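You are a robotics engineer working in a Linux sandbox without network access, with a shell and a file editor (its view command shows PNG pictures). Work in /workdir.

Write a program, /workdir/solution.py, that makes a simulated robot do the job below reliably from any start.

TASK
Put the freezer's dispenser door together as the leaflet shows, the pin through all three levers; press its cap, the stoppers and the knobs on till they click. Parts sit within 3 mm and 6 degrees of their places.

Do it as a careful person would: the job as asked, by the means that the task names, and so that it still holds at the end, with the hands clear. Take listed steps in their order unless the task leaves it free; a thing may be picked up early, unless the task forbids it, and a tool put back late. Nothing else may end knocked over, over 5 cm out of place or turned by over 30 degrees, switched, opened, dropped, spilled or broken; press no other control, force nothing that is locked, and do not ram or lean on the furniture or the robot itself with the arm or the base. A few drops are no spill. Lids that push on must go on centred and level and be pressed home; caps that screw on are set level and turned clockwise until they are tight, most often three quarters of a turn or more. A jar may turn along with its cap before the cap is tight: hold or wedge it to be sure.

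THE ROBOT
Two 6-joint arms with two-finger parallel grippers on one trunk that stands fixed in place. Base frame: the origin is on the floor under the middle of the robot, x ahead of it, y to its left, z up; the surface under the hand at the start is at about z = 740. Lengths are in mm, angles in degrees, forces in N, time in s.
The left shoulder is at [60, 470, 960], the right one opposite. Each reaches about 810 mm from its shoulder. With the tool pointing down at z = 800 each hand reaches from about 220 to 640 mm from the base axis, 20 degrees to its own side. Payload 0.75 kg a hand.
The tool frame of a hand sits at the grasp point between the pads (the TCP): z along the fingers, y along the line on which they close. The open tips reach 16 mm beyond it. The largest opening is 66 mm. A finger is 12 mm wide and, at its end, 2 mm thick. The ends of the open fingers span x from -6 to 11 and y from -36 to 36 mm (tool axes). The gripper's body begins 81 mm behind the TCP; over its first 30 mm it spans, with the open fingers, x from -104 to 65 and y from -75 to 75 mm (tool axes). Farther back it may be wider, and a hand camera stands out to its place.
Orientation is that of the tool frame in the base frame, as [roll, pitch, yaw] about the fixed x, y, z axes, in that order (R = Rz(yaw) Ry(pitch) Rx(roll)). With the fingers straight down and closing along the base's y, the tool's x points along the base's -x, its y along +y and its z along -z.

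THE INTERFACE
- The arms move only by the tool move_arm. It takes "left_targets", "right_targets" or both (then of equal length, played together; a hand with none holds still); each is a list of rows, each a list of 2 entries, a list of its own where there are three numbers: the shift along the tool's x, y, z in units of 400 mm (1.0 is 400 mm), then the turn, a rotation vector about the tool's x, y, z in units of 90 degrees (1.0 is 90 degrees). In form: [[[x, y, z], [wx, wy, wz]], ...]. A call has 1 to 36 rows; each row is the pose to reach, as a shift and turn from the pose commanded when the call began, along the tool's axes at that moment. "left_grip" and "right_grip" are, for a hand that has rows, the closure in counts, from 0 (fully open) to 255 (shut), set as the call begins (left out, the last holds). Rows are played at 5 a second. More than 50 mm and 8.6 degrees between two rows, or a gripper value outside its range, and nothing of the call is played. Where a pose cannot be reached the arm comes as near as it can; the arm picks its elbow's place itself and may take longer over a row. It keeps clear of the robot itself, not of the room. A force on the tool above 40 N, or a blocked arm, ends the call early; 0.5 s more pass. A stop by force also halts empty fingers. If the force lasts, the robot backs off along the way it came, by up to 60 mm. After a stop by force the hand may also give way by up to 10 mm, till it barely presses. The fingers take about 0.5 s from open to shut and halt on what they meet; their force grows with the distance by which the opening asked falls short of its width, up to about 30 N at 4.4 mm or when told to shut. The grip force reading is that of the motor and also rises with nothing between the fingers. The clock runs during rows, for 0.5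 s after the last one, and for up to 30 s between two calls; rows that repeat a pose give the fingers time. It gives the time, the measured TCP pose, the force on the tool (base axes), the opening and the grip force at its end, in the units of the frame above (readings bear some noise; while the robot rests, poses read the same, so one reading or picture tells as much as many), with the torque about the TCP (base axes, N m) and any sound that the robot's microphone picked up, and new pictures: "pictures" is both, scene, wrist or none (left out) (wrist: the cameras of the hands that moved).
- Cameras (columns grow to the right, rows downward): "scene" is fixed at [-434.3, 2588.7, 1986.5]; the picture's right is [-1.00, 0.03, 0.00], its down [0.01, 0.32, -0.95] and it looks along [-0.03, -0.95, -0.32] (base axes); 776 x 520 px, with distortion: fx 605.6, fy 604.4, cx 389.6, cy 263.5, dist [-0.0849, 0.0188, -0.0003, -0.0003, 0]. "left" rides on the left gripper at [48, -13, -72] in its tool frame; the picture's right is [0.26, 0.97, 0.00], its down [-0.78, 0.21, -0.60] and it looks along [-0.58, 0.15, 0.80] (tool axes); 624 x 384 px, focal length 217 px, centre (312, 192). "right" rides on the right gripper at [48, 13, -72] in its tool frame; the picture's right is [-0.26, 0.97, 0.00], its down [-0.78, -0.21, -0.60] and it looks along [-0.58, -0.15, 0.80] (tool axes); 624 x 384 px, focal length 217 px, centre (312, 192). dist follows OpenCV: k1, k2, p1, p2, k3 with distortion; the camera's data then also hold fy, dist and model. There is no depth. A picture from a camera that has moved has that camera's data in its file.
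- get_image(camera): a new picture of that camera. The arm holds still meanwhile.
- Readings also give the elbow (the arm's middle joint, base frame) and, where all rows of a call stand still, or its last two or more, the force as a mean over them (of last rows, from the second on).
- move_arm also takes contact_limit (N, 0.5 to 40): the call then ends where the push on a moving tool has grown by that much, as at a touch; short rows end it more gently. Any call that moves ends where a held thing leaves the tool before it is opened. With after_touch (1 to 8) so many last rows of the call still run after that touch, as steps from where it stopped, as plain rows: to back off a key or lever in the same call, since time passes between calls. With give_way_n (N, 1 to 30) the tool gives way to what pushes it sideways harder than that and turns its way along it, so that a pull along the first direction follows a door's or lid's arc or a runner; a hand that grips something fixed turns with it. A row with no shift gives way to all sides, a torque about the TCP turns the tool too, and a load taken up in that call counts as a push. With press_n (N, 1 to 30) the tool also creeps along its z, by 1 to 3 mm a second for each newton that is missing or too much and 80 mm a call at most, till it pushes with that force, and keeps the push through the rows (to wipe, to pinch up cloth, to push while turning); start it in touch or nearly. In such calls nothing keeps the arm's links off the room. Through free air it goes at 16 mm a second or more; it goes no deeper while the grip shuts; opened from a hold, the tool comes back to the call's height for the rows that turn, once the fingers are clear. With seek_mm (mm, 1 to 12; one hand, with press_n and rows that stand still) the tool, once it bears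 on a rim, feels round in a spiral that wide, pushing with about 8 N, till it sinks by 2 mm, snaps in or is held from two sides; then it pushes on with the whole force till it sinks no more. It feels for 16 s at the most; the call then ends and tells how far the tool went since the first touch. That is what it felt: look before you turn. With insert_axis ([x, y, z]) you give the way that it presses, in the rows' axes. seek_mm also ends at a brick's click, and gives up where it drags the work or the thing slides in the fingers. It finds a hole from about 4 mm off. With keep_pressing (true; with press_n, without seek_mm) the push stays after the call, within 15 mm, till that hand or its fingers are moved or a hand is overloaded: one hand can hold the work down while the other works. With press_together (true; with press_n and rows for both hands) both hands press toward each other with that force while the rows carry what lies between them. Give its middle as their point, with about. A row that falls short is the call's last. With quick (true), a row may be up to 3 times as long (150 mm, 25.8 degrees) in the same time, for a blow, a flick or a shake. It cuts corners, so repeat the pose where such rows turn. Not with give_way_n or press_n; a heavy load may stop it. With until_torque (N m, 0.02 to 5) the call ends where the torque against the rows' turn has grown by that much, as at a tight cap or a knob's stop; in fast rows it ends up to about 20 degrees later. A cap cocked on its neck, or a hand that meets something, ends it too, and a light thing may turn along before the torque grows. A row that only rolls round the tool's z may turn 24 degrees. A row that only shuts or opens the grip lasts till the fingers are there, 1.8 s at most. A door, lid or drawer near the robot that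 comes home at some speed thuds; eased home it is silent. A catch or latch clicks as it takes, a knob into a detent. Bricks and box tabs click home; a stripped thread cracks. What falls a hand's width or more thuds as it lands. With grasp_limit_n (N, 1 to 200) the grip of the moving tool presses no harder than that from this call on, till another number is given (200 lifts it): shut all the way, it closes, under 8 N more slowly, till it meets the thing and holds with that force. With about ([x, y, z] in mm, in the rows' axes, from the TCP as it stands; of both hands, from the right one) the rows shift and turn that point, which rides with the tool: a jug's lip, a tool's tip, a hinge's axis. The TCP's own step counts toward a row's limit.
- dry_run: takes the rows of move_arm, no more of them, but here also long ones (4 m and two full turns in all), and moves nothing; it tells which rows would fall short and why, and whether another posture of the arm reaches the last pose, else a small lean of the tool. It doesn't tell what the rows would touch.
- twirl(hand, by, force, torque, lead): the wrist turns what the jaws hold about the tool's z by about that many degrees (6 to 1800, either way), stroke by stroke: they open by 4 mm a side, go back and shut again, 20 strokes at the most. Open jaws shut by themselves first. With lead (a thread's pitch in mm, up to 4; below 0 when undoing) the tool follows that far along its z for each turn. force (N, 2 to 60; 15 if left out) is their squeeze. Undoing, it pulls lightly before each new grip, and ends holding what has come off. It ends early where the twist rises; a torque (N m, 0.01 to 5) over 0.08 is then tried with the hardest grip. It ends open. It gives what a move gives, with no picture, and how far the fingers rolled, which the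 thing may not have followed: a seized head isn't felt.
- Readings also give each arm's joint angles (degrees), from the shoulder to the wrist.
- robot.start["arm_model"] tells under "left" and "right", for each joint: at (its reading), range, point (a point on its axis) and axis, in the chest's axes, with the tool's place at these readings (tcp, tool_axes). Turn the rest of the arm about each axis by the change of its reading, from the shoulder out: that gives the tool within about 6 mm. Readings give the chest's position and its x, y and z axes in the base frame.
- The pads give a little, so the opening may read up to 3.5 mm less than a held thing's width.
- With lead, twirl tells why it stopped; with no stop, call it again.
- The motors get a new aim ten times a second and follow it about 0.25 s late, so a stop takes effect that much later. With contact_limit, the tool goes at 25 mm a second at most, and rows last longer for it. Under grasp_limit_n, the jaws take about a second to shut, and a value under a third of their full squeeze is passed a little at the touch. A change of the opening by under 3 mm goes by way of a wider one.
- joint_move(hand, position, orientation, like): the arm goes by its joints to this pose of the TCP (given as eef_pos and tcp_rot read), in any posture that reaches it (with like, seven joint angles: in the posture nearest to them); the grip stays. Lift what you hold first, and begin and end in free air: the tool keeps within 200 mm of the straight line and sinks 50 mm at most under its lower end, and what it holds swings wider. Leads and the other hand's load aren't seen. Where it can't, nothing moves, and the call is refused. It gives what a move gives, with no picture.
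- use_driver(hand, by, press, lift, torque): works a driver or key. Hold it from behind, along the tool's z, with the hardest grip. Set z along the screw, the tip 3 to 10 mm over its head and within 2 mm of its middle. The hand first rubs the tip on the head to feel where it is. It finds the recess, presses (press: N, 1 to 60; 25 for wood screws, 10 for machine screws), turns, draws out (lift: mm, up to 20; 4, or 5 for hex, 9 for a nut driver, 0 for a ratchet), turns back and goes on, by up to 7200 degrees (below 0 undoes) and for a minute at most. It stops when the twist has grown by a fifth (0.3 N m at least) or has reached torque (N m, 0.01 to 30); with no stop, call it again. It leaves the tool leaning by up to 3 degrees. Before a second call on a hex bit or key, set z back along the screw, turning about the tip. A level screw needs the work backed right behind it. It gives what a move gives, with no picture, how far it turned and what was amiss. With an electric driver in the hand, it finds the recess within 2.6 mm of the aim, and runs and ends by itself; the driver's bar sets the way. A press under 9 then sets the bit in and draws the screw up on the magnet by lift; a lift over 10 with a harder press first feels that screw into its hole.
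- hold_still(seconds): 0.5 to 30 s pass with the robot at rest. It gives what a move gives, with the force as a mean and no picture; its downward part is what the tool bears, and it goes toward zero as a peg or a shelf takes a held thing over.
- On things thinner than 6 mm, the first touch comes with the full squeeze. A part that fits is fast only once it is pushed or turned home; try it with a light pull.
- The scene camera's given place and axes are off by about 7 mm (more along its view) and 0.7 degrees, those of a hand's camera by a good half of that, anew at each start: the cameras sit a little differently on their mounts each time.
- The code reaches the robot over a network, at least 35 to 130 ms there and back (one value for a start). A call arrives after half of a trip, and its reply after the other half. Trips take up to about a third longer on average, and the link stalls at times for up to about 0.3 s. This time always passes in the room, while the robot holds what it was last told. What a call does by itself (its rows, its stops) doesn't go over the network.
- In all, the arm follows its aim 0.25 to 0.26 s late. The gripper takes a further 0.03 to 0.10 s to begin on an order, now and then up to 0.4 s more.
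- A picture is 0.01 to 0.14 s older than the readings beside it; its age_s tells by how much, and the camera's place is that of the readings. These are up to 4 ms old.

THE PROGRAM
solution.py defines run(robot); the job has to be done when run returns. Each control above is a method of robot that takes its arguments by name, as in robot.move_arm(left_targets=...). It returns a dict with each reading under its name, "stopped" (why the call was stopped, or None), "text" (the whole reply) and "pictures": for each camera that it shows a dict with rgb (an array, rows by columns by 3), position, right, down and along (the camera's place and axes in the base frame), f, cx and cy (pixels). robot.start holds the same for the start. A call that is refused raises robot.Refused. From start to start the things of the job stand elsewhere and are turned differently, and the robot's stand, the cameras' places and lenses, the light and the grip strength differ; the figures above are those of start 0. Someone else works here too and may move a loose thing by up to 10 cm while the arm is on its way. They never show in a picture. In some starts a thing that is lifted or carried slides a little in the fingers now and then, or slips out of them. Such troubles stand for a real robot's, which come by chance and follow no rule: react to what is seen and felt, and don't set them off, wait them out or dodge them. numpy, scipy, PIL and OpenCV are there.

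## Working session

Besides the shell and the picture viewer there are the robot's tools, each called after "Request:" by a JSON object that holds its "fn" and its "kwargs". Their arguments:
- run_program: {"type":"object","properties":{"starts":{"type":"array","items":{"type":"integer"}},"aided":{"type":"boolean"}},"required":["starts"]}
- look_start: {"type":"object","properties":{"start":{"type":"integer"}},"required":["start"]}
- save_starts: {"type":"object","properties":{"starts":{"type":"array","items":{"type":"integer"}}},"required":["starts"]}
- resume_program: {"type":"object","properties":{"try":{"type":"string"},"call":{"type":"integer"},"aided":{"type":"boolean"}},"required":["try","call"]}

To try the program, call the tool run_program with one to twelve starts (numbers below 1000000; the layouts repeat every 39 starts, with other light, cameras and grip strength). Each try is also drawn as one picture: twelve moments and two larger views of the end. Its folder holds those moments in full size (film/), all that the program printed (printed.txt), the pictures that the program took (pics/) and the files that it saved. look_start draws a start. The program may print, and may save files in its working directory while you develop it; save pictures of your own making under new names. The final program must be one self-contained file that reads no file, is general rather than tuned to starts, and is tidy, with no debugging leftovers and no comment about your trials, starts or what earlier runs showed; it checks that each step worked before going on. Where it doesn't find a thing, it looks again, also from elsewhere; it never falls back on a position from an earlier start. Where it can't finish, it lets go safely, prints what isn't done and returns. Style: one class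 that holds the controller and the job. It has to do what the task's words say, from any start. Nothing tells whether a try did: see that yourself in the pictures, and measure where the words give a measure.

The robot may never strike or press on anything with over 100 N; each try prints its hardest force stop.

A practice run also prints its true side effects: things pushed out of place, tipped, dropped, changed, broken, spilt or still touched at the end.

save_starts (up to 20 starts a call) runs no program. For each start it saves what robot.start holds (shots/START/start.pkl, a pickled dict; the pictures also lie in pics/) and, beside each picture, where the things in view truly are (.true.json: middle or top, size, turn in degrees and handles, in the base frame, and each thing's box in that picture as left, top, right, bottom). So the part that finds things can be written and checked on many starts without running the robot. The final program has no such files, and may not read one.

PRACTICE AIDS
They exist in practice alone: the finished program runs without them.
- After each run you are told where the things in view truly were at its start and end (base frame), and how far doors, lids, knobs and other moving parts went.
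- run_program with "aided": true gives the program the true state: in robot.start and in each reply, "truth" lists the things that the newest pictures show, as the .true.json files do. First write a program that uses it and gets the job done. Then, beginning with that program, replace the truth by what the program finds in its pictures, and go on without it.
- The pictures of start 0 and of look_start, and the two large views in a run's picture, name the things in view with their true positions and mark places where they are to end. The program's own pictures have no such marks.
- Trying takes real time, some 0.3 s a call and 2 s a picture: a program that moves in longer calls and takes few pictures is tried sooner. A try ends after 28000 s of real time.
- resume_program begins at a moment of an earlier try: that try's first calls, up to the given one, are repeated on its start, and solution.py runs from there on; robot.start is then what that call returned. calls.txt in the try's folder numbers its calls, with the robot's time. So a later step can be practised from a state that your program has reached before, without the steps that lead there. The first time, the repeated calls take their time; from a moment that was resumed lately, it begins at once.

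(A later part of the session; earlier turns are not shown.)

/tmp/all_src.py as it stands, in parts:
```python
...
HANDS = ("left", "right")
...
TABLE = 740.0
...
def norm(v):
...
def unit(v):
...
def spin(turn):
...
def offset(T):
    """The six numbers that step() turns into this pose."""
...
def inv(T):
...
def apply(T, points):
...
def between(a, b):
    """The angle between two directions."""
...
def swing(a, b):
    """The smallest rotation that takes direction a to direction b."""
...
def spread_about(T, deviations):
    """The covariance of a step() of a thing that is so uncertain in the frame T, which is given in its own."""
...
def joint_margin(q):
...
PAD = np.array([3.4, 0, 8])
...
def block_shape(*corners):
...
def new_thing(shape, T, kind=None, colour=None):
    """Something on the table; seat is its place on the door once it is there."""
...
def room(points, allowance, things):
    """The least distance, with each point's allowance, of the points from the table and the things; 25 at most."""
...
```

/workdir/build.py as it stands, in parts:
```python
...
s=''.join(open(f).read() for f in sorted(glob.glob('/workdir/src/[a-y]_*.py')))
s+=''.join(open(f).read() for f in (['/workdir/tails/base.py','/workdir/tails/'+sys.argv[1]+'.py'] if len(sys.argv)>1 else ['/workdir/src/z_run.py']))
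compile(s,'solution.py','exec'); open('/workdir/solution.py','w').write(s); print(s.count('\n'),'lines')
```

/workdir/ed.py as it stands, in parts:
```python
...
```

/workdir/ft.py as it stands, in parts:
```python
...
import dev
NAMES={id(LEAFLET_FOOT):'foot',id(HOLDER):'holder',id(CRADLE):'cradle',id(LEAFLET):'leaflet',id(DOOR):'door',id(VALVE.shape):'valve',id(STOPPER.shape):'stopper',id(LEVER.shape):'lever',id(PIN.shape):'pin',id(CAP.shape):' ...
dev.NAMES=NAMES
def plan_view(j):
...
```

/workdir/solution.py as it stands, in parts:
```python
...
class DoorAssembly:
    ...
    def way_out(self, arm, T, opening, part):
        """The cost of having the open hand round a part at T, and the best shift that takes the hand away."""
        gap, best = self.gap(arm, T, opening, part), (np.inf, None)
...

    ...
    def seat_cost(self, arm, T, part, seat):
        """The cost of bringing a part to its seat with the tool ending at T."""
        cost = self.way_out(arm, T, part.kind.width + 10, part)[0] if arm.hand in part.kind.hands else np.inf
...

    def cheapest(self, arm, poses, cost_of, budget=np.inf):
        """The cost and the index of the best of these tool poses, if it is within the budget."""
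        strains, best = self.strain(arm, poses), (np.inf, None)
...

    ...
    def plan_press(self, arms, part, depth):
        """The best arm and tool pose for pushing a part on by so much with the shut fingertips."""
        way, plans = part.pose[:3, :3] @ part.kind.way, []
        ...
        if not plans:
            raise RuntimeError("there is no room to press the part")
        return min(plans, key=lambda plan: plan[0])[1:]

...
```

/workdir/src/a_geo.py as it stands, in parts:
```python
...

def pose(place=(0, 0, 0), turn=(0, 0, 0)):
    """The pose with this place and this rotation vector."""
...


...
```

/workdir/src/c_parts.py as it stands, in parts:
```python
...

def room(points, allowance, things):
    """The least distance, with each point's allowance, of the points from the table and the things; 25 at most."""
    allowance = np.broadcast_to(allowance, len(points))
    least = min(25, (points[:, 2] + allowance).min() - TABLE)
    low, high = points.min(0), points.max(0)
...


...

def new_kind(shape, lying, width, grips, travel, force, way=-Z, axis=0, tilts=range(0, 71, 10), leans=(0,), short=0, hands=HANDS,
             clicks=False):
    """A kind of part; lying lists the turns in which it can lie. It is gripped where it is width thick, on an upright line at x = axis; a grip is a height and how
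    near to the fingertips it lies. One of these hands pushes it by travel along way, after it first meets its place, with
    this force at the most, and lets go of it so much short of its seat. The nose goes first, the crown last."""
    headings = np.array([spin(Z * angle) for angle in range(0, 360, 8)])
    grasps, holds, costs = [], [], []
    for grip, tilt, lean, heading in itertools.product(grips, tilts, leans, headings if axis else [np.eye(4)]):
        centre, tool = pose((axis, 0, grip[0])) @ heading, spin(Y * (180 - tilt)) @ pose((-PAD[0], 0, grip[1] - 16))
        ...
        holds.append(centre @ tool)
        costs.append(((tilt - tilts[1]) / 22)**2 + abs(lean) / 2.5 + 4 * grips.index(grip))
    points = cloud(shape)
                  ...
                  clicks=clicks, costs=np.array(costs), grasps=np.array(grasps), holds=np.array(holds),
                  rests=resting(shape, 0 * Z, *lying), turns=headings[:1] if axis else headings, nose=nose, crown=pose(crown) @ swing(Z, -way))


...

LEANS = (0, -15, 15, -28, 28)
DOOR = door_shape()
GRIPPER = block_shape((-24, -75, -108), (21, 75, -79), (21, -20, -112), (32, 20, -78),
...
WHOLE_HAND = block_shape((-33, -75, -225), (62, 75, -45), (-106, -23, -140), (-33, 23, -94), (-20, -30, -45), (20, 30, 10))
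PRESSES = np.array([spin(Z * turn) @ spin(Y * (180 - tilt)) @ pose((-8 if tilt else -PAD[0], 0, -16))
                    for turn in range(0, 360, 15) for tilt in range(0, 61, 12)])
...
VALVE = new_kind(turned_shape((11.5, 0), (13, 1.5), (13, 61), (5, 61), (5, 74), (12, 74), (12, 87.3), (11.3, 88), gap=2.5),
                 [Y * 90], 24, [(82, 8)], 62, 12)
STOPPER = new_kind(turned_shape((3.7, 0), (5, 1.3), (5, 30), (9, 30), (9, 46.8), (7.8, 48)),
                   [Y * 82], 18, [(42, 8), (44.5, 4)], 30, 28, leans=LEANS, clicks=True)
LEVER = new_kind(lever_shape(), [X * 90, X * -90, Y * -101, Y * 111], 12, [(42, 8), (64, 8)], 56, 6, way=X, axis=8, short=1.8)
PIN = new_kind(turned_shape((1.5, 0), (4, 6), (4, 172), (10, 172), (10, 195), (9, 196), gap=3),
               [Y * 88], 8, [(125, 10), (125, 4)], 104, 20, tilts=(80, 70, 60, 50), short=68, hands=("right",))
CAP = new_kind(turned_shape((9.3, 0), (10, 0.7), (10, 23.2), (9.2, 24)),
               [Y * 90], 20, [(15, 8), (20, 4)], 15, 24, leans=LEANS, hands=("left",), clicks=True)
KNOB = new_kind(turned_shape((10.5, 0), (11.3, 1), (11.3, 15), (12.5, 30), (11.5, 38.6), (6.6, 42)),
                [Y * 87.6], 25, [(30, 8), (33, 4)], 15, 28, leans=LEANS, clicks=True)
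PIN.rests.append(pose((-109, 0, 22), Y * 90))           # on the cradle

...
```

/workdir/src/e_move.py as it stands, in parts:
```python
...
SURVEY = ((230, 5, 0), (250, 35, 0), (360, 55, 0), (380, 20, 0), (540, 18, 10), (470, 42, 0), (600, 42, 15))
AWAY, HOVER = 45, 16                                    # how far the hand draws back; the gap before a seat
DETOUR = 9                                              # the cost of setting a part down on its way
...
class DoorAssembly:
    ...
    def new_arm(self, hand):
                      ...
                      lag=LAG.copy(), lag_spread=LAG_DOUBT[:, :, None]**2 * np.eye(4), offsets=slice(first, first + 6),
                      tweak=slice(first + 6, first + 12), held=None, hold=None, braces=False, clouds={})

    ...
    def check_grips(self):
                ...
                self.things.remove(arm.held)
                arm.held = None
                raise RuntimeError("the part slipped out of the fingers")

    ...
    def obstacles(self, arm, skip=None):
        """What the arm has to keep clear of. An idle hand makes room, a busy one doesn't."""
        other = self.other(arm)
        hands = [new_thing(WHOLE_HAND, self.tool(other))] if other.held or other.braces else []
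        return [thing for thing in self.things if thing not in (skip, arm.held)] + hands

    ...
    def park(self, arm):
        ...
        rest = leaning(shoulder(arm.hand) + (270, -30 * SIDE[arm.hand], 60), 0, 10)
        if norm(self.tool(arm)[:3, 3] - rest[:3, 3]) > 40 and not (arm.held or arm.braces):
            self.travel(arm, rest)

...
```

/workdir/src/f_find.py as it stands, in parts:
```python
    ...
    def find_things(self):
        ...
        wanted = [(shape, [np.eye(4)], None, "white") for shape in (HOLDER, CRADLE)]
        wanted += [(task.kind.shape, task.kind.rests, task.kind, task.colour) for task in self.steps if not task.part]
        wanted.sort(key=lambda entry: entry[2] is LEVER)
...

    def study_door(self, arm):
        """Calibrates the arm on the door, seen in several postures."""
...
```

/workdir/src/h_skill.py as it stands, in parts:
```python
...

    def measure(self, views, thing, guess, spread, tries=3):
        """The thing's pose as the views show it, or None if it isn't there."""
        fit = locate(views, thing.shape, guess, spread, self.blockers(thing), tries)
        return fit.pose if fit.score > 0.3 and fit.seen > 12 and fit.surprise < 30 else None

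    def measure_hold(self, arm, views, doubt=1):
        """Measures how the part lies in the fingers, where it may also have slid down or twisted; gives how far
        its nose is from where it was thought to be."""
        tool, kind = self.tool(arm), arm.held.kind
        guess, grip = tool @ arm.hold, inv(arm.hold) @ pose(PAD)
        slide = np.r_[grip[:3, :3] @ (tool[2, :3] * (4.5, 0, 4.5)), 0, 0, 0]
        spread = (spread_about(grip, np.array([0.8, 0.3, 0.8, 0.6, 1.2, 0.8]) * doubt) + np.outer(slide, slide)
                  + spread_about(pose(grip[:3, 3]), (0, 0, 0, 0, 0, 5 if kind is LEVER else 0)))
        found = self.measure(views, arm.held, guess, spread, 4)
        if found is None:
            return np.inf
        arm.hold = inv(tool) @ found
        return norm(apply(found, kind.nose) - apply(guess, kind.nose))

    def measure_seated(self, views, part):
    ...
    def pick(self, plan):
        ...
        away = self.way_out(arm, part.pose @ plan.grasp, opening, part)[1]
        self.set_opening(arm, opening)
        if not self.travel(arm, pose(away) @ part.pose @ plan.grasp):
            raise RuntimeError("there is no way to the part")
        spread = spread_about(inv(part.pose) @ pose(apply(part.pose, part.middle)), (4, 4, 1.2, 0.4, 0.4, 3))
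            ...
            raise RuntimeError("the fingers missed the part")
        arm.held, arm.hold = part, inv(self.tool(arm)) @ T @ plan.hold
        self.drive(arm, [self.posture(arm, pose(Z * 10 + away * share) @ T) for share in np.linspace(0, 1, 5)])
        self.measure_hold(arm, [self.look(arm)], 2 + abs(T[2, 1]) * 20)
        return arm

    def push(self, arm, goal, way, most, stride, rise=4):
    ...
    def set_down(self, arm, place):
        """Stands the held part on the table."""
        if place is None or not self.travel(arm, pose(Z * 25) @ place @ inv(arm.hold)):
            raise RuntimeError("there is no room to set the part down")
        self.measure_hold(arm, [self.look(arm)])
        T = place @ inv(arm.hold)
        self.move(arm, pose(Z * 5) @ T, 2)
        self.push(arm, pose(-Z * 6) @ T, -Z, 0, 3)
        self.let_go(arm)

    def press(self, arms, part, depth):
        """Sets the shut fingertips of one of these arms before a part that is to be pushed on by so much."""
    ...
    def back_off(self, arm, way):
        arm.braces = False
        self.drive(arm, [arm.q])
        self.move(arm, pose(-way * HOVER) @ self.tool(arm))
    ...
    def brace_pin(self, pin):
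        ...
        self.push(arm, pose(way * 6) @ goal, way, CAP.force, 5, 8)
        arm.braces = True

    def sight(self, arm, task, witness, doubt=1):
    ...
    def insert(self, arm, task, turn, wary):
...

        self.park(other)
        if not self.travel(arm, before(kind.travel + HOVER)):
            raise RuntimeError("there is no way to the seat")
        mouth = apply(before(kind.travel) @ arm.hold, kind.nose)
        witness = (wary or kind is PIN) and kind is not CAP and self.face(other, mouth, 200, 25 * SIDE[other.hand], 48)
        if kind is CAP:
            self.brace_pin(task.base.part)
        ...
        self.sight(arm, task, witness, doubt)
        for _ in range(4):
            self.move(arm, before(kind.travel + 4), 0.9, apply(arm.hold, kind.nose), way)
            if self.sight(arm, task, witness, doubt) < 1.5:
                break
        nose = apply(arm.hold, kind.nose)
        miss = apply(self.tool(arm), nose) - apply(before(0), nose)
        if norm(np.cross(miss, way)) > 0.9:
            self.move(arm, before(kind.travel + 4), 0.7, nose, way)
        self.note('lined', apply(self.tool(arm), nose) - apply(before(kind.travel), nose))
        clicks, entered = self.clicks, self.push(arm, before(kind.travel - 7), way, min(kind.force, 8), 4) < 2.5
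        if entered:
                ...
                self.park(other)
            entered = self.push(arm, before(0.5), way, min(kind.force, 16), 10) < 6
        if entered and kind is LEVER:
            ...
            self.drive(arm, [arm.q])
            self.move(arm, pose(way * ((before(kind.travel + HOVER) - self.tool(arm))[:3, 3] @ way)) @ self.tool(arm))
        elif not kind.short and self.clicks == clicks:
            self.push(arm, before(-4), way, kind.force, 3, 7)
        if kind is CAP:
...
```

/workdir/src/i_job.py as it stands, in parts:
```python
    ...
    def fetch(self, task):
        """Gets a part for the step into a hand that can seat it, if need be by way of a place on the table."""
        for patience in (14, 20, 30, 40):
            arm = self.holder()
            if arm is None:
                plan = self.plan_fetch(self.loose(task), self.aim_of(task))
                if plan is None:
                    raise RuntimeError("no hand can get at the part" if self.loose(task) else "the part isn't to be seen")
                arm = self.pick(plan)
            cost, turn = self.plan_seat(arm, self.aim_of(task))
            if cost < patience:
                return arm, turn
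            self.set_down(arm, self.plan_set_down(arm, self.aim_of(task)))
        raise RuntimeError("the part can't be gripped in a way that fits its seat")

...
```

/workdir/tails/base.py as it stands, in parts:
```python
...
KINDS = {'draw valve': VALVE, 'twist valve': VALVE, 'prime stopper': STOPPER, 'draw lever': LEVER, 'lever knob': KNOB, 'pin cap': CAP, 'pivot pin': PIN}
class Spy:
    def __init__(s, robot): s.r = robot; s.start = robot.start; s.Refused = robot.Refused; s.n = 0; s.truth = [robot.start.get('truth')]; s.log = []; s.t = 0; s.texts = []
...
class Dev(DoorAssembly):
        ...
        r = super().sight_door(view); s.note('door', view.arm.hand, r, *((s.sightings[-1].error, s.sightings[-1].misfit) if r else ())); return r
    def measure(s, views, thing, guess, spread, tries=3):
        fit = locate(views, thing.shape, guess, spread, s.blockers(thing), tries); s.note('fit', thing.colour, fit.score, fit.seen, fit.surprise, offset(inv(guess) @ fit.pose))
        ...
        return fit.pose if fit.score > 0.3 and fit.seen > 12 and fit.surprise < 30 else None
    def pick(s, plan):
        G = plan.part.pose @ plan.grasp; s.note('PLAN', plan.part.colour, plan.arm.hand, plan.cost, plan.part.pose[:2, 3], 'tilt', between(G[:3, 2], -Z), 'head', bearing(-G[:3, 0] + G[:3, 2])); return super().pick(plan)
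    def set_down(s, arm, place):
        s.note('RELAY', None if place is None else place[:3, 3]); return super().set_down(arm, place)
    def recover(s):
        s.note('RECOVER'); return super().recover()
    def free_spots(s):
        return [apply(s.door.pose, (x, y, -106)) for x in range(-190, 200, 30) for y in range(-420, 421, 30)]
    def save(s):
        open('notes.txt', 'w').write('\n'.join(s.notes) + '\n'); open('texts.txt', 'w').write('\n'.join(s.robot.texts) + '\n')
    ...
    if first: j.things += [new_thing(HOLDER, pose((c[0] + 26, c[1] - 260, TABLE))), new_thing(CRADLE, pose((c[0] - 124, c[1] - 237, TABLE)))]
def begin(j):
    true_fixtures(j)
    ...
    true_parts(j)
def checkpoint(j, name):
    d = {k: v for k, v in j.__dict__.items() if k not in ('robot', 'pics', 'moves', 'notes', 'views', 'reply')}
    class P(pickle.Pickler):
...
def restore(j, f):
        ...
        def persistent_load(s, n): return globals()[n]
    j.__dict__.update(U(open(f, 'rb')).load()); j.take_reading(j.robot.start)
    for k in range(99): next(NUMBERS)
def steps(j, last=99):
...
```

```bash
cd /workdir && rm -f hg.pkl && cp -r src src_bak2 && cat > t.py <<'E'
from ed import sub
# parts
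sub('c','''def room(points, allowance, things):
    """The least distance, with each point's allowance, of the points from the table and the things; 25 at most."""
    allowance = np.broadcast_to(allowance, len(points))
    least = min(25, (points[:, 2] + allowance).min() - TABLE)''','''def room(points, allowance, things, floor=TABLE):
    """The least distance, with each point's allowance, of the points from the floor and the things; 25 at most."""
    allowance = np.broadcast_to(allowance, len(points))
    least = min(25, (points[:, 2] + allowance).min() - floor)''')
sub('c','''def new_kind(shape, lying, width, grips, travel, force, way=-Z, axis=0, tilts=range(0, 71, 10), leans=(0,), short=0, hands=HANDS,
             clicks=False):
    """A kind of part; lying lists the turns in which it can lie. It is gripped where it is width thick, on an upright line at x = axis; a grip is a height and how
    near to the fingertips it lies. One of these hands pushes it by travel along way, after it first meets its place, with
    this force at the most, and lets go of it so much short of its seat. The nose goes first, the crown last."""
    headings = np.array([spin(Z * angle) for angle in range(0, 360, 8)])
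    grasps, holds, costs = [], [], []
    for grip, tilt, lean, heading in itertools.product(grips, tilts, leans, headings if axis else [np.eye(4)]):''','''def new_kind(shape, rests, width, grips, travel, force, way=-Z, axis=0, best_tilt=10, leans=(0,), short=0,
             hands=HANDS, clicks=False):
    """A kind of part; rests lists the turns in which it stands or lies. It is gripped where it is width thick, on an
    upright line at x = axis; a grip is a height and how near to the fingertips it lies. One of these hands pushes it
    by travel along way, after it first meets its place, with this force at the most, and lets go of it so much short
    of its seat. The nose goes first, the crown last."""
    headings = np.array([spin(Z * angle) for angle in range(0, 360, 8)])
    grasps, holds, costs = [], [], []
    for grip, tilt, lean, heading in itertools.product(grips, TILTS, leans, headings if axis else [np.eye(4)]):''')
sub('c',"((tilt - tilts[1]) / 22)**2","((tilt - best_tilt) / 22)**2")
sub('c',"rests=resting(shape, 0 * Z, *lying), turns=headings[:1] if axis else headings, nose=nose, crown=pose(crown) @ swing(Z, -way))",
"rests=resting(shape, *rests), turns=headings[:1] if axis else headings, nose=nose,\n                  crown=pose(crown) @ swing(Z, -way))")
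sub('c',"LEANS = (0, -15, 15, -28, 28)\n","TILTS, LEANS = (*range(0, 81, 10), 95, 110, -55, -75, -95), (0, -15, 15, -28, 28)\n")
sub('c',"PRESSES = ","CORNERS = np.array([(3, 0, 12), (60, 0, -68), (0, -75, -79), (0, 75, -79), (-106, 0, -94), (0, 0, -225)])\nTRUNK = new_thing(block_shape((-100, -600, 700), (178, 600, 872)), np.eye(4))\nPRESSES = ")
sub('c',"[Y * 90], 24,","[0 * Y, 90 * Y], 24,")
sub('c',"[Y * 82], 18,","[0 * Y, 82 * Y], 18,")
sub('c',"[X * 90, X * -90, Y * -101, Y * 111], 12, [(42, 8), (64, 8)], 56, 6, way=X, axis=8, short=1.8)","[0 * Y, 90 * X, -90 * X, -101 * Y, 111 * Y], 12, [(42, 8), (64, 8)], 56, 6,\n                 way=X, axis=8, short=1.8)")
sub('c',"[Y * 88], 8, [(125, 10), (125, 4)], 104, 20, tilts=(80, 70, 60, 50),","[88 * Y], 8, [(125, 10), (125, 4)], 104, 20, best_tilt=70,")
sub('c',"[Y * 90], 20,","[0 * Y, 90 * Y], 20,")
sub('c',"[Y * 87.6], 25,","[0 * Y, 87.6 * Y], 25,")
sub('c',"PIN.rests.append(pose((-109, 0, 22), Y * 90))           # on the cradle","CRADLED = pose((-109, 0, 22), 90 * Y)                   # the pin on its cradle")
sub('f',"wanted += [(task.kind.shape, task.kind.rests, task.kind, task.colour) for task in self.steps if not task.part]",
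"wanted += [(task.kind.shape, task.kind.rests + [CRADLED] * (task.kind is PIN), task.kind, task.colour)\n                   for task in self.steps if not task.part]")
# moving
sub('e',"held=None, hold=None, braces=False, clouds={})","held=None, hold=None, gripped=None, stays=False,\n                      shunned=[], clouds={})")
sub('e','''        """What the arm has to keep clear of. An idle hand makes room, a busy one doesn't."""
        other = self.other(arm)
        hands = [new_thing(WHOLE_HAND, self.tool(other))] if other.held or other.braces else []
        return [thing for thing in self.things if thing not in (skip, arm.held)] + hands''','''        """What the arm has to keep clear of. The other hand makes room, unless it has to stay."""
        other = self.other(arm)
        hands = [new_thing(WHOLE_HAND, self.tool(other))] if other.stays else []
        return [thing for thing in self.things if thing is not skip and thing is not arm.held] + hands + [TRUNK]''')
sub('e',"and not (arm.held or arm.braces):","and not arm.stays:")
sub('e',"AWAY, HOVER =","SECOND_SURVEY = ((290, -12, 15), (300, 62, 15), (440, 62, 15), (430, 30, 0), (450, 0, 15), (560, -2, 25), (640, 28, 25),\n                 (620, 55, 25))\nAWAY, HOVER =")
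E
python t.py && cat > src/g_plan.py <<'E'

    # ------------------------------------------------------------ planning

    def strain(self, arm, poses):
        """A cost for each of many tool poses. It grows near the joints' ends and near poses that haven't worked; it is
        infinite out of reach and in the table."""
        costs = np.full(poses.shape[:-2], np.inf)
        above = (poses[..., 2, :3] @ CORNERS.T).min(-1) + poses[..., 2, 3] > TABLE
        if above.any():
            q = self.posture(arm, poses[above])
            margin = joint_margin(q)
            costs[above] = np.where(margin > 1, ((14 - margin).clip(0) / 6)**2 + (q[:, 3] / 120)**2 + (q[:, 5] / 170)**2, np.inf)
        for T in arm.shunned:
            costs += 6 * (norm(poses[..., :3, 3] - T[:3, 3]) < 15) * ((poses * T)[..., :3, :3].sum((-2, -1)) > 2.85)
        return costs

    def way_out(self, arm, T, opening, part):
        """The cost of having the open hand round a part at T, and the best shift that takes the hand away."""
        gap, best = self.gap(arm, T, opening, part), (np.inf, None)
        if gap > 1:
            level = abs(T[2, 1]) < 0.1
            for way in (-T[:3, 2], unit(Z - T[:3, 2]), Z)[:3 if level else 1]:
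                if joint_margin(self.posture(arm, pose(way * AWAY) @ T)) > 0:
                    least = min(gap, *(self.gap(arm, pose(way * AWAY * k / 3) @ T, opening, part) for k in (1, 2, 3)))
                    best = min(best, (tightness(least), way * AWAY), key=lambda choice: choice[0])
                    if least == gap:
                        break
        return best

    def pick_cost(self, arm, T, part):
        return self.way_out(arm, T, open_width(part.kind, T), part)[0]

    def seat_cost(self, arm, T, part, seat):
        """The cost of bringing a part to its seat with the tool ending at T."""
        cost = self.way_out(arm, T, part.kind.width + 10, part)[0] if arm.hand in part.kind.hands else np.inf
        for share in (1, 0.5) if cost < np.inf else ():
            before = pose(-seat[:3, :3] @ part.kind.way * (part.kind.travel + HOVER) * share) @ T
            cost = max(cost, tightness(self.gap(arm, before, part.kind.width, part)), self.strain(arm, before))
        return cost

    def cheapest(self, arm, poses, cost_of, budget=np.inf):
        """The cost and the index of the best of these tool poses, if it is within the budget."""
        strains, best = self.strain(arm, poses), (np.inf, None)
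        for k in np.argsort(strains):
            if strains[k] >= min(budget, best[0] - 0.3):
                break
            cost = strains[k] + cost_of(poses[k])
            if cost < min(budget, best[0]):
                best = cost, k
        return best

    def plan_seat(self, arm, part, hold, seat):
        """The cost of seating a part that is so held, and how it is to be turned there."""
        turns = part.kind.turns
        cost, k = self.cheapest(arm, seat @ turns @ inv(hold), lambda T: self.seat_cost(arm, T, part, seat))
        return cost, turns[k or 0]

    def grasp_costs(self, part, seat):
        """For each arm and grasp, the cost of getting a part so held to the seat, straight or with a new grip."""
        holds, which = np.unique(part.kind.holds, axis=0, return_inverse=True)
        straight = np.array([[self.plan_seat(arm, part, inv(hold), seat)[0] for hold in holds] for arm in self.arms])
        straight = straight[:, which.ravel()]
        return part.kind.costs + np.minimum(straight, (part.kind.costs + straight).min() + DETOUR)

    def plan_grasp(self, part, place, costs, budget=np.inf):
        """The best arm and grasp for a part at this place, if there is one within the budget."""
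        kind, best = part.kind, None
        picks = place @ kind.turns @ kind.grasps[:, None]
        bounds = costs + [self.strain(arm, picks).min(1) for arm in self.arms]
        for side, k in ranked(bounds):
            if bounds[side, k] >= budget:
                break
            arm = self.arms[side]
            cost, turn = self.cheapest(arm, picks[k], lambda T: self.pick_cost(arm, T, part), budget - costs[side, k])
            if turn is not None:
                best = Record(part=part, arm=arm, cost=costs[side, k] + cost, grasp=kind.turns[turn] @ kind.grasps[k],
                              hold=inv(kind.turns[turn] @ kind.holds[k]))
                budget = best.cost - 0.3
        return best

    def plan_fetch(self, parts, costs):
        """The best arm and grasp for any of these parts."""
        best = None
        for part in parts:
            best = self.plan_grasp(part, part.pose, costs, best.cost if best else np.inf) or best
        if best is None:
            raise RuntimeError("no hand can get at the part")
        return best

    def plan_set_down(self, arm, costs):
        """Where on the table the held part is best put, standing if possible, to be gripped anew."""
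        part, kind = arm.held, arm.held.kind
        others = self.obstacles(arm)
        spots = np.array([pose(spot) for spot in self.spots])
        crowds = np.array([25 - room(spot[None] + Z * 90, -60, others) for spot in self.spots]) / 10
        best = np.inf, None
        for rests in filter(None, (kind.rests[:1], kind.rests[1:])):
            poses = all_round(rests, len(kind.turns), 24)
            places, crowd = (spots[:, None] @ poses).reshape(-1, 4, 4), crowds.repeat(len(poses))
            bounds = crowd + self.strain(arm, places[:, None] @ (kind.turns @ inv(arm.hold))).min(1)
            places, crowd, bounds = (array[bounds < np.inf] for array in (places, crowd, bounds))
            bounds += self.onward_costs(kind, places, costs)
            for k in np.argsort(bounds):
                if bounds[k] >= best[0] - 1.5:
                    break
                if room(apply(places[k], kind.cloud), 0, others, 0) < 20:
                    continue
                cost, turn = self.cheapest(arm, places[k] @ kind.turns @ inv(arm.hold), lambda T: self.pick_cost(arm, T, part))
                plan = turn is not None and self.plan_grasp(part, places[k], costs, best[0] - cost - crowd[k])
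                if plan:
                    best = crowd[k] + cost + plan.cost, places[k] @ kind.turns[turn]
            if best[1] is not None:
                return best[1]
        raise RuntimeError("there is no room to set the part down")

    def onward_costs(self, kind, places, costs):
        """For each place, about what it costs at least to take a part on from there."""
        onward = np.full(len(places), costs.max())
        for side, k in ranked(costs):
            if costs[side, k] >= onward.min(initial=np.inf) + 4 or not len(places):
                break
            strains = self.strain(self.arms[side], places[:, None] @ (kind.turns @ kind.grasps[k]))
            onward = np.minimum(onward, costs[side, k] + strains.min(1))
        return onward

    def plan_press(self, arms, part, depth):
        """The best arm and tool pose for pushing a part on by so much with the shut fingertips."""
        way, plans = part.pose[:3, :3] @ part.kind.way, []
        poses = part.pose @ part.kind.crown @ PRESSES
        for arm in arms:
            def cost_of(T):
                ends = pose(-way * HOVER) @ T, pose(way * depth) @ T
                return (between(T[:3, 2], way) / 30)**2 + max(
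                    self.strain(arm, end) + tightness(self.gap(arm, end, 0, part)) for end in ends)
            cost, k = self.cheapest(arm, poses, cost_of)
            if k is not None:
                plans.append((cost, arm, poses[k]))
        if not plans:
            raise RuntimeError("there is no room to press the part")
        return min(plans, key=lambda plan: plan[0])[1:]
E
cat > t.py <<'E'
from ed import sub
sub('a','''def pose(place=''','''def ranked(values):
    """The indices of an array's values, from the smallest up."""
    return zip(*np.unravel_index(np.argsort(values, axis=None), values.shape))


def pose(place=''')
sub('h','''    def measure(self, views, thing, guess, spread, tries=3):
        """The thing's pose as the views show it, or None if it isn't there."""
        fit = locate(views, thing.shape, guess, spread, self.blockers(thing), tries)
        return fit.pose if fit.score > 0.3 and fit.seen > 12 and fit.surprise < 30 else None

    def measure_hold(self, arm, views, doubt=1):
        """Measures how the part lies in the fingers, where it may also have slid down or twisted; gives how far
        its nose is from where it was thought to be."""
        tool, kind = self.tool(arm), arm.held.kind
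        guess, grip = tool @ arm.hold, inv(arm.hold) @ pose(PAD)
        slide = np.r_[grip[:3, :3] @ (tool[2, :3] * (4.5, 0, 4.5)), 0, 0, 0]
        spread = (spread_about(grip, np.array([0.8, 0.3, 0.8, 0.6, 1.2, 0.8]) * doubt) + np.outer(slide, slide)
                  + spread_about(pose(grip[:3, 3]), (0, 0, 0, 0, 0, 5 if kind is LEVER else 0)))
        found = self.measure(views, arm.held, guess, spread, 4)
        if found is None:
            return np.inf
        arm.hold = inv(tool) @ found
        return norm(apply(found, kind.nose) - apply(guess, kind.nose))
''','''    def measure(self, views, thing, guess, *spreads):
        """The thing's pose as the views show it, or None if it isn't there. Each further spread is tried as long as
        the fit leaves a doubt."""
        best = 0.3, None
        for k, spread in enumerate(spreads):
            fit = locate(views, thing.shape, guess, spread, self.blockers(thing), 4 + 8 * k)
            self.fitted(views, thing, guess, fit)
            if fit.seen > 12 and fit.surprise < 30 and fit.score - 0.003 * fit.surprise - 0.03 * k > best[0]:
                best = fit.score - 0.003 * fit.surprise, fit.pose
            if best[0] > 0.46:
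                break
        return best[1]

    def measure_hold(self, arm, views, doubt=1):
        """Measures how the part lies in the fingers, where it may also have slid down or twisted; gives how far
        its nose is from where it was thought to be."""
        tool, kind = self.tool(arm), arm.held.kind
        guess, grip = tool @ arm.hold, inv(arm.hold) @ pose(PAD)
        down = np.r_[grip[:3, :3] @ (tool[2, :3] * (1, 0, 1)), 0, 0, 0]
        near = (spread_about(grip, np.array([0.8, 0.3, 0.8, 0.6, 1.2, 0.8]) * doubt) + np.outer(down, down) * 4.5**2
                + spread_about(pose(grip[:3, 3]), (0, 0, 0, 0, 0, 5 if kind is LEVER else 0)))
        wide = 2 * near + np.outer(down, down) * 20**2 + spread_about(grip, (2, 0, 2, 0, 7, 0))
        found = self.measure(views, arm.held, guess, near, wide)
        if found is None:
            arm.firm = False
            return np.inf
        arm.hold = inv(tool) @ found
        arm.firm = norm(apply(arm.hold, arm.gripped) - PAD) < 12
        return norm(apply(found, kind.nose) - apply(guess, kind.nose))
''')
sub('e',"gripped=None, stays=False,\n                      shunned=[]","gripped=None, firm=False,\n                      stays=False, shunned=[]")
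sub('h','''        self.set_opening(arm, opening)
        if not self.travel(arm, pose(away) @ part.pose @ plan.grasp):''','''        self.set_opening(arm, opening)
        arm.shunned.append(part.pose @ plan.grasp)
        if not self.travel(arm, pose(away) @ part.pose @ plan.grasp):''')
sub('h','''        arm.held, arm.hold = part, inv(self.tool(arm)) @ T @ plan.hold
        self.drive(arm, [self.posture(arm, pose(Z * 10 + away * share) @ T) for share in np.linspace(0, 1, 5)])
        self.measure_hold(arm, [self.look(arm)], 2 + abs(T[2, 1]) * 20)
        return arm
''','''        arm.shunned.pop()
        arm.held, arm.hold = part, inv(self.tool(arm)) @ T @ plan.hold
        arm.gripped, arm.firm = apply(inv(plan.hold), PAD), False
        self.lift(arm, T, away)
        self.measure_hold(arm, [self.look(arm)], 2 + abs(T[2, 1]) * 20)
        return arm

    def lift(self, arm, T, away):
        """Lifts the part straight up from T if there is room for that, else by the shift given."""
        poses = [pose(Z * (10 + AWAY * share)) @ T for share in np.linspace(0, 1, 5)]
        needed = min(10, self.gap(arm, T, arm.opening) - 1)
        if any(self.strain(arm, end) == np.inf or self.gap(arm, end, arm.opening) < needed for end in poses):
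            poses = [pose(Z * 10 + away * share) @ T for share in np.linspace(0, 1, 5)]
        self.drive(arm, [self.posture(arm, end) for end in poses])
''')
sub('h',"        arm.held = None\n        self.set_opening(arm, opening)","        arm.held, arm.stays = None, False\n        self.set_opening(arm, opening)")
sub('h','''        """Stands the held part on the table."""
        if place is None or not self.travel(arm, pose(Z * 25) @ place @ inv(arm.hold)):
            raise RuntimeError("there is no room to set the part down")
        self.measure_hold(arm, [self.look(arm)])
        T = place @ inv(arm.hold)
        self.move(arm, pose(Z * 5) @ T, 2)
        self.push(arm, pose(-Z * 6) @ T, -Z, 0, 3)
        self.let_go(arm)
''','''        """Puts the held part on the table, feeling for it from higher up if the part's hold isn't known."""
        part = arm.held
        arm.shunned.append(place @ inv(arm.hold))
        if not self.travel(arm, pose(Z * (25 if arm.firm else AWAY)) @ arm.shunned[-1]):
            raise RuntimeError("there is no way to set the part down")
        if self.measure_hold(arm, [self.look(arm)]) < np.inf:
            self.move(arm, pose(Z * 5) @ place @ inv(arm.hold), 2)
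        self.push(arm, pose(-Z * 6) @ place @ inv(arm.hold), -Z, 0, 3)
        self.let_go(arm)
        arm.shunned.pop()
        part.pose = place
''')
sub('h',"        arm.braces = False\n","        arm.stays = False\n")
sub('h',"        arm.braces = True\n","        arm.stays = True\n")
sub('h','''        self.park(other)
        if not self.travel(arm, before(kind.travel + HOVER)):
            raise RuntimeError("there is no way to the seat")
''','''        self.park(other)
        arm.shunned.append(before(0))
        if not self.travel(arm, before(kind.travel + HOVER)):
            raise RuntimeError("there is no way to the seat")
        arm.stays = True
''')
sub('h','''        for _ in range(4):
            self.move(arm, before(kind.travel + 4), 0.9, apply(arm.hold, kind.nose), way)
            if self.sight(arm, task, witness, doubt) < 1.5:
                break
''','''        for _ in range(4):
            if not arm.firm:
                raise RuntimeError("the part has shifted in the fingers")
            self.move(arm, before(kind.travel + 4), 0.9, apply(arm.hold, kind.nose), way)
            if self.sight(arm, task, witness, doubt) < 1.5:
                break
        else:
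            raise RuntimeError("the part doesn't keep still in the fingers")
''')
sub('h',"clicks, entered = self.clicks, self.push(arm, before(kind.travel - 7), way, min(kind.force, 8), 4) < 2.5","clicks, rise = self.clicks, min(4, kind.force / 3)\n        entered = self.push(arm, before(kind.travel - 7), way, min(kind.force, 8), 4, rise) < 2.5")
sub('h',"min(kind.force, 16), 10) < 6","min(kind.force, 16), 10, rise) < 6")
sub('h',"            self.move(arm, pose(way * ((before(kind.travel + HOVER) - self.tool(arm))[:3, 3] @ way)) @ self.tool(arm))\n","            self.move(arm, pose(way * ((before(kind.travel + HOVER) - self.tool(arm))[:3, 3] @ way)) @ self.tool(arm))\n            arm.stays = False\n")
sub('h',"            self.let_go(arm)\n            task.part,","            self.let_go(arm)\n            arm.shunned.pop()\n            task.part,")
sub('i','''        for patience in (14, 20, 30, 40):
            arm = self.holder()
            if arm is None:
                plan = self.plan_fetch(self.loose(task), self.aim_of(task))
                if plan is None:
                    raise RuntimeError("no hand can get at the part" if self.loose(task) else "the part isn't to be seen")
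                arm = self.pick(plan)
            cost, turn = self.plan_seat(arm, self.aim_of(task))
            if cost < patience:
                return arm, turn
            self.set_down(arm, self.plan_set_down(arm, self.aim_of(task)))
''','''        if not self.loose(task):
            raise RuntimeError("the part isn't to be seen")
        seat = self.aim_of(task)
        costs = self.grasp_costs(self.holder().held if self.holder() else self.loose(task)[0], seat)
        if costs.min() == np.inf:
            raise RuntimeError("there is no room for a hand at the seat")
        for patience in (3, 6, 12, 24, 48):
            arm = self.holder() or self.pick(self.plan_fetch(self.loose(task), costs))
            cost, turn = self.plan_seat(arm, arm.held, arm.hold, seat)
            if arm.firm and cost < costs.min() + DETOUR + patience:
                return arm, turn
            self.set_down(arm, self.plan_set_down(arm, costs))
''')
sub('i',"arm.braces = False","arm.stays = False")
sub('f','''    def study_door(self, arm):''','''    def look_over_table(self):
        """Finds the loose things anew; where one is missing, it looks from more places."""
        if not self.views:
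            self.survey(SURVEY)
        self.find_things()
        if sum(bool(thing.kind) for thing in self.things) < len(self.steps):
            self.survey(SECOND_SURVEY)
            self.find_things()
        self.views = []

    def study_door(self, arm):''')
E
python t.py && cat > src/j_main.py <<'E'

    def prepare(self):
        """Finds the door, calibrates the arms on it and finds the parts."""
        for arm in self.arms:
            self.wake(arm)
        self.survey(SURVEY)
        for arm in self.arms:
            self.fit_mount(arm)
        if not self.find_door():
            self.survey(SECOND_SURVEY[:4])
            if not self.find_door():
                raise RuntimeError("the door isn't to be seen")
        self.find_furniture()
        for arm in self.arms[::-1]:
            if not self.study_door(arm):
                raise RuntimeError("the door doesn't show well enough")
        self.look_over_table()
E
cat > t.py <<'E'
import re
s=open('tails/base.py').read()
a=s.index("    def measure(s,"); b=s.index("    def pick(s,")
s=s[:a]+'''    def fitted(s, views, thing, guess, fit):
        s.note('fit', thing.colour, fit.score, fit.seen, fit.surprise, offset(inv(guess) @ fit.pose))
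        for view in views: [p for p in s.pics if p['n'] == view.n][0].setdefault('fits', []).append((thing.shape, inv(view.camera) @ fit.pose))
    def find_things(s):
        super().find_things(); s.note('FOUND', *['%s(%.0f,%.0f%s)' % (NAMES.get(id(t.shape), 'block')[:4], *t.pose[:2, 3], 'L' * bool(t.kind and t.kind is not PIN and t.pose[2, 2] < .9)) for t in s.things if t.seat is None])
    def look_over_table(s):
        super().look_over_table(); checkpoint(s, 'map')
'''+s[b:]
a=s.index("    def free_spots"); b=s.index("    def save(s)")
s=s[:a]+s[b:]
s=s.replace("class Spy:","NAMES={id(LEAFLET_FOOT):'foot',id(HOLDER):'holder',id(CRADLE):'cradle',id(LEAFLET):'leaflet',id(DOOR):'door',id(VALVE.shape):'valve',id(STOPPER.shape):'stopper',id(LEVER.shape):'lever',id(PIN.shape):'pin',id(CAP.shape):'cap',id(KNOB.shape):'knob'}\nclass Spy:")
a=s.index("def begin(j)"); b=s.index("def checkpoint")
s=s[:a]+s[b:]
s=s.replace("'notes', 'views', 'reply')}","'notes', 'views', 'reply', 'dbg')}")
s=s.replace("s.note('RELAY', None if place is None else place[:3, 3])","s.note('RELAY', place[:3, 3], 'up %.1f' % place[2, 2])")
s=s.replace("j.take_reading(j.robot.start)","j.views = []; j.robot.start and j.take_reading(j.robot.start)").replace("range(99): next","range(9999): next")
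open('tails/base.py','w').write(s)
E
python t.py; cat > tails/map.py <<'E'
def main(j):
    j.prepare(); print(j.notes[-1][:600])
E
cat > tails/full.py <<'E'
def main(j):
    j.prepare(); steps(j)
E
python build.py map; grep -n "braces" src/*.py
```

```text
1767 lines
```

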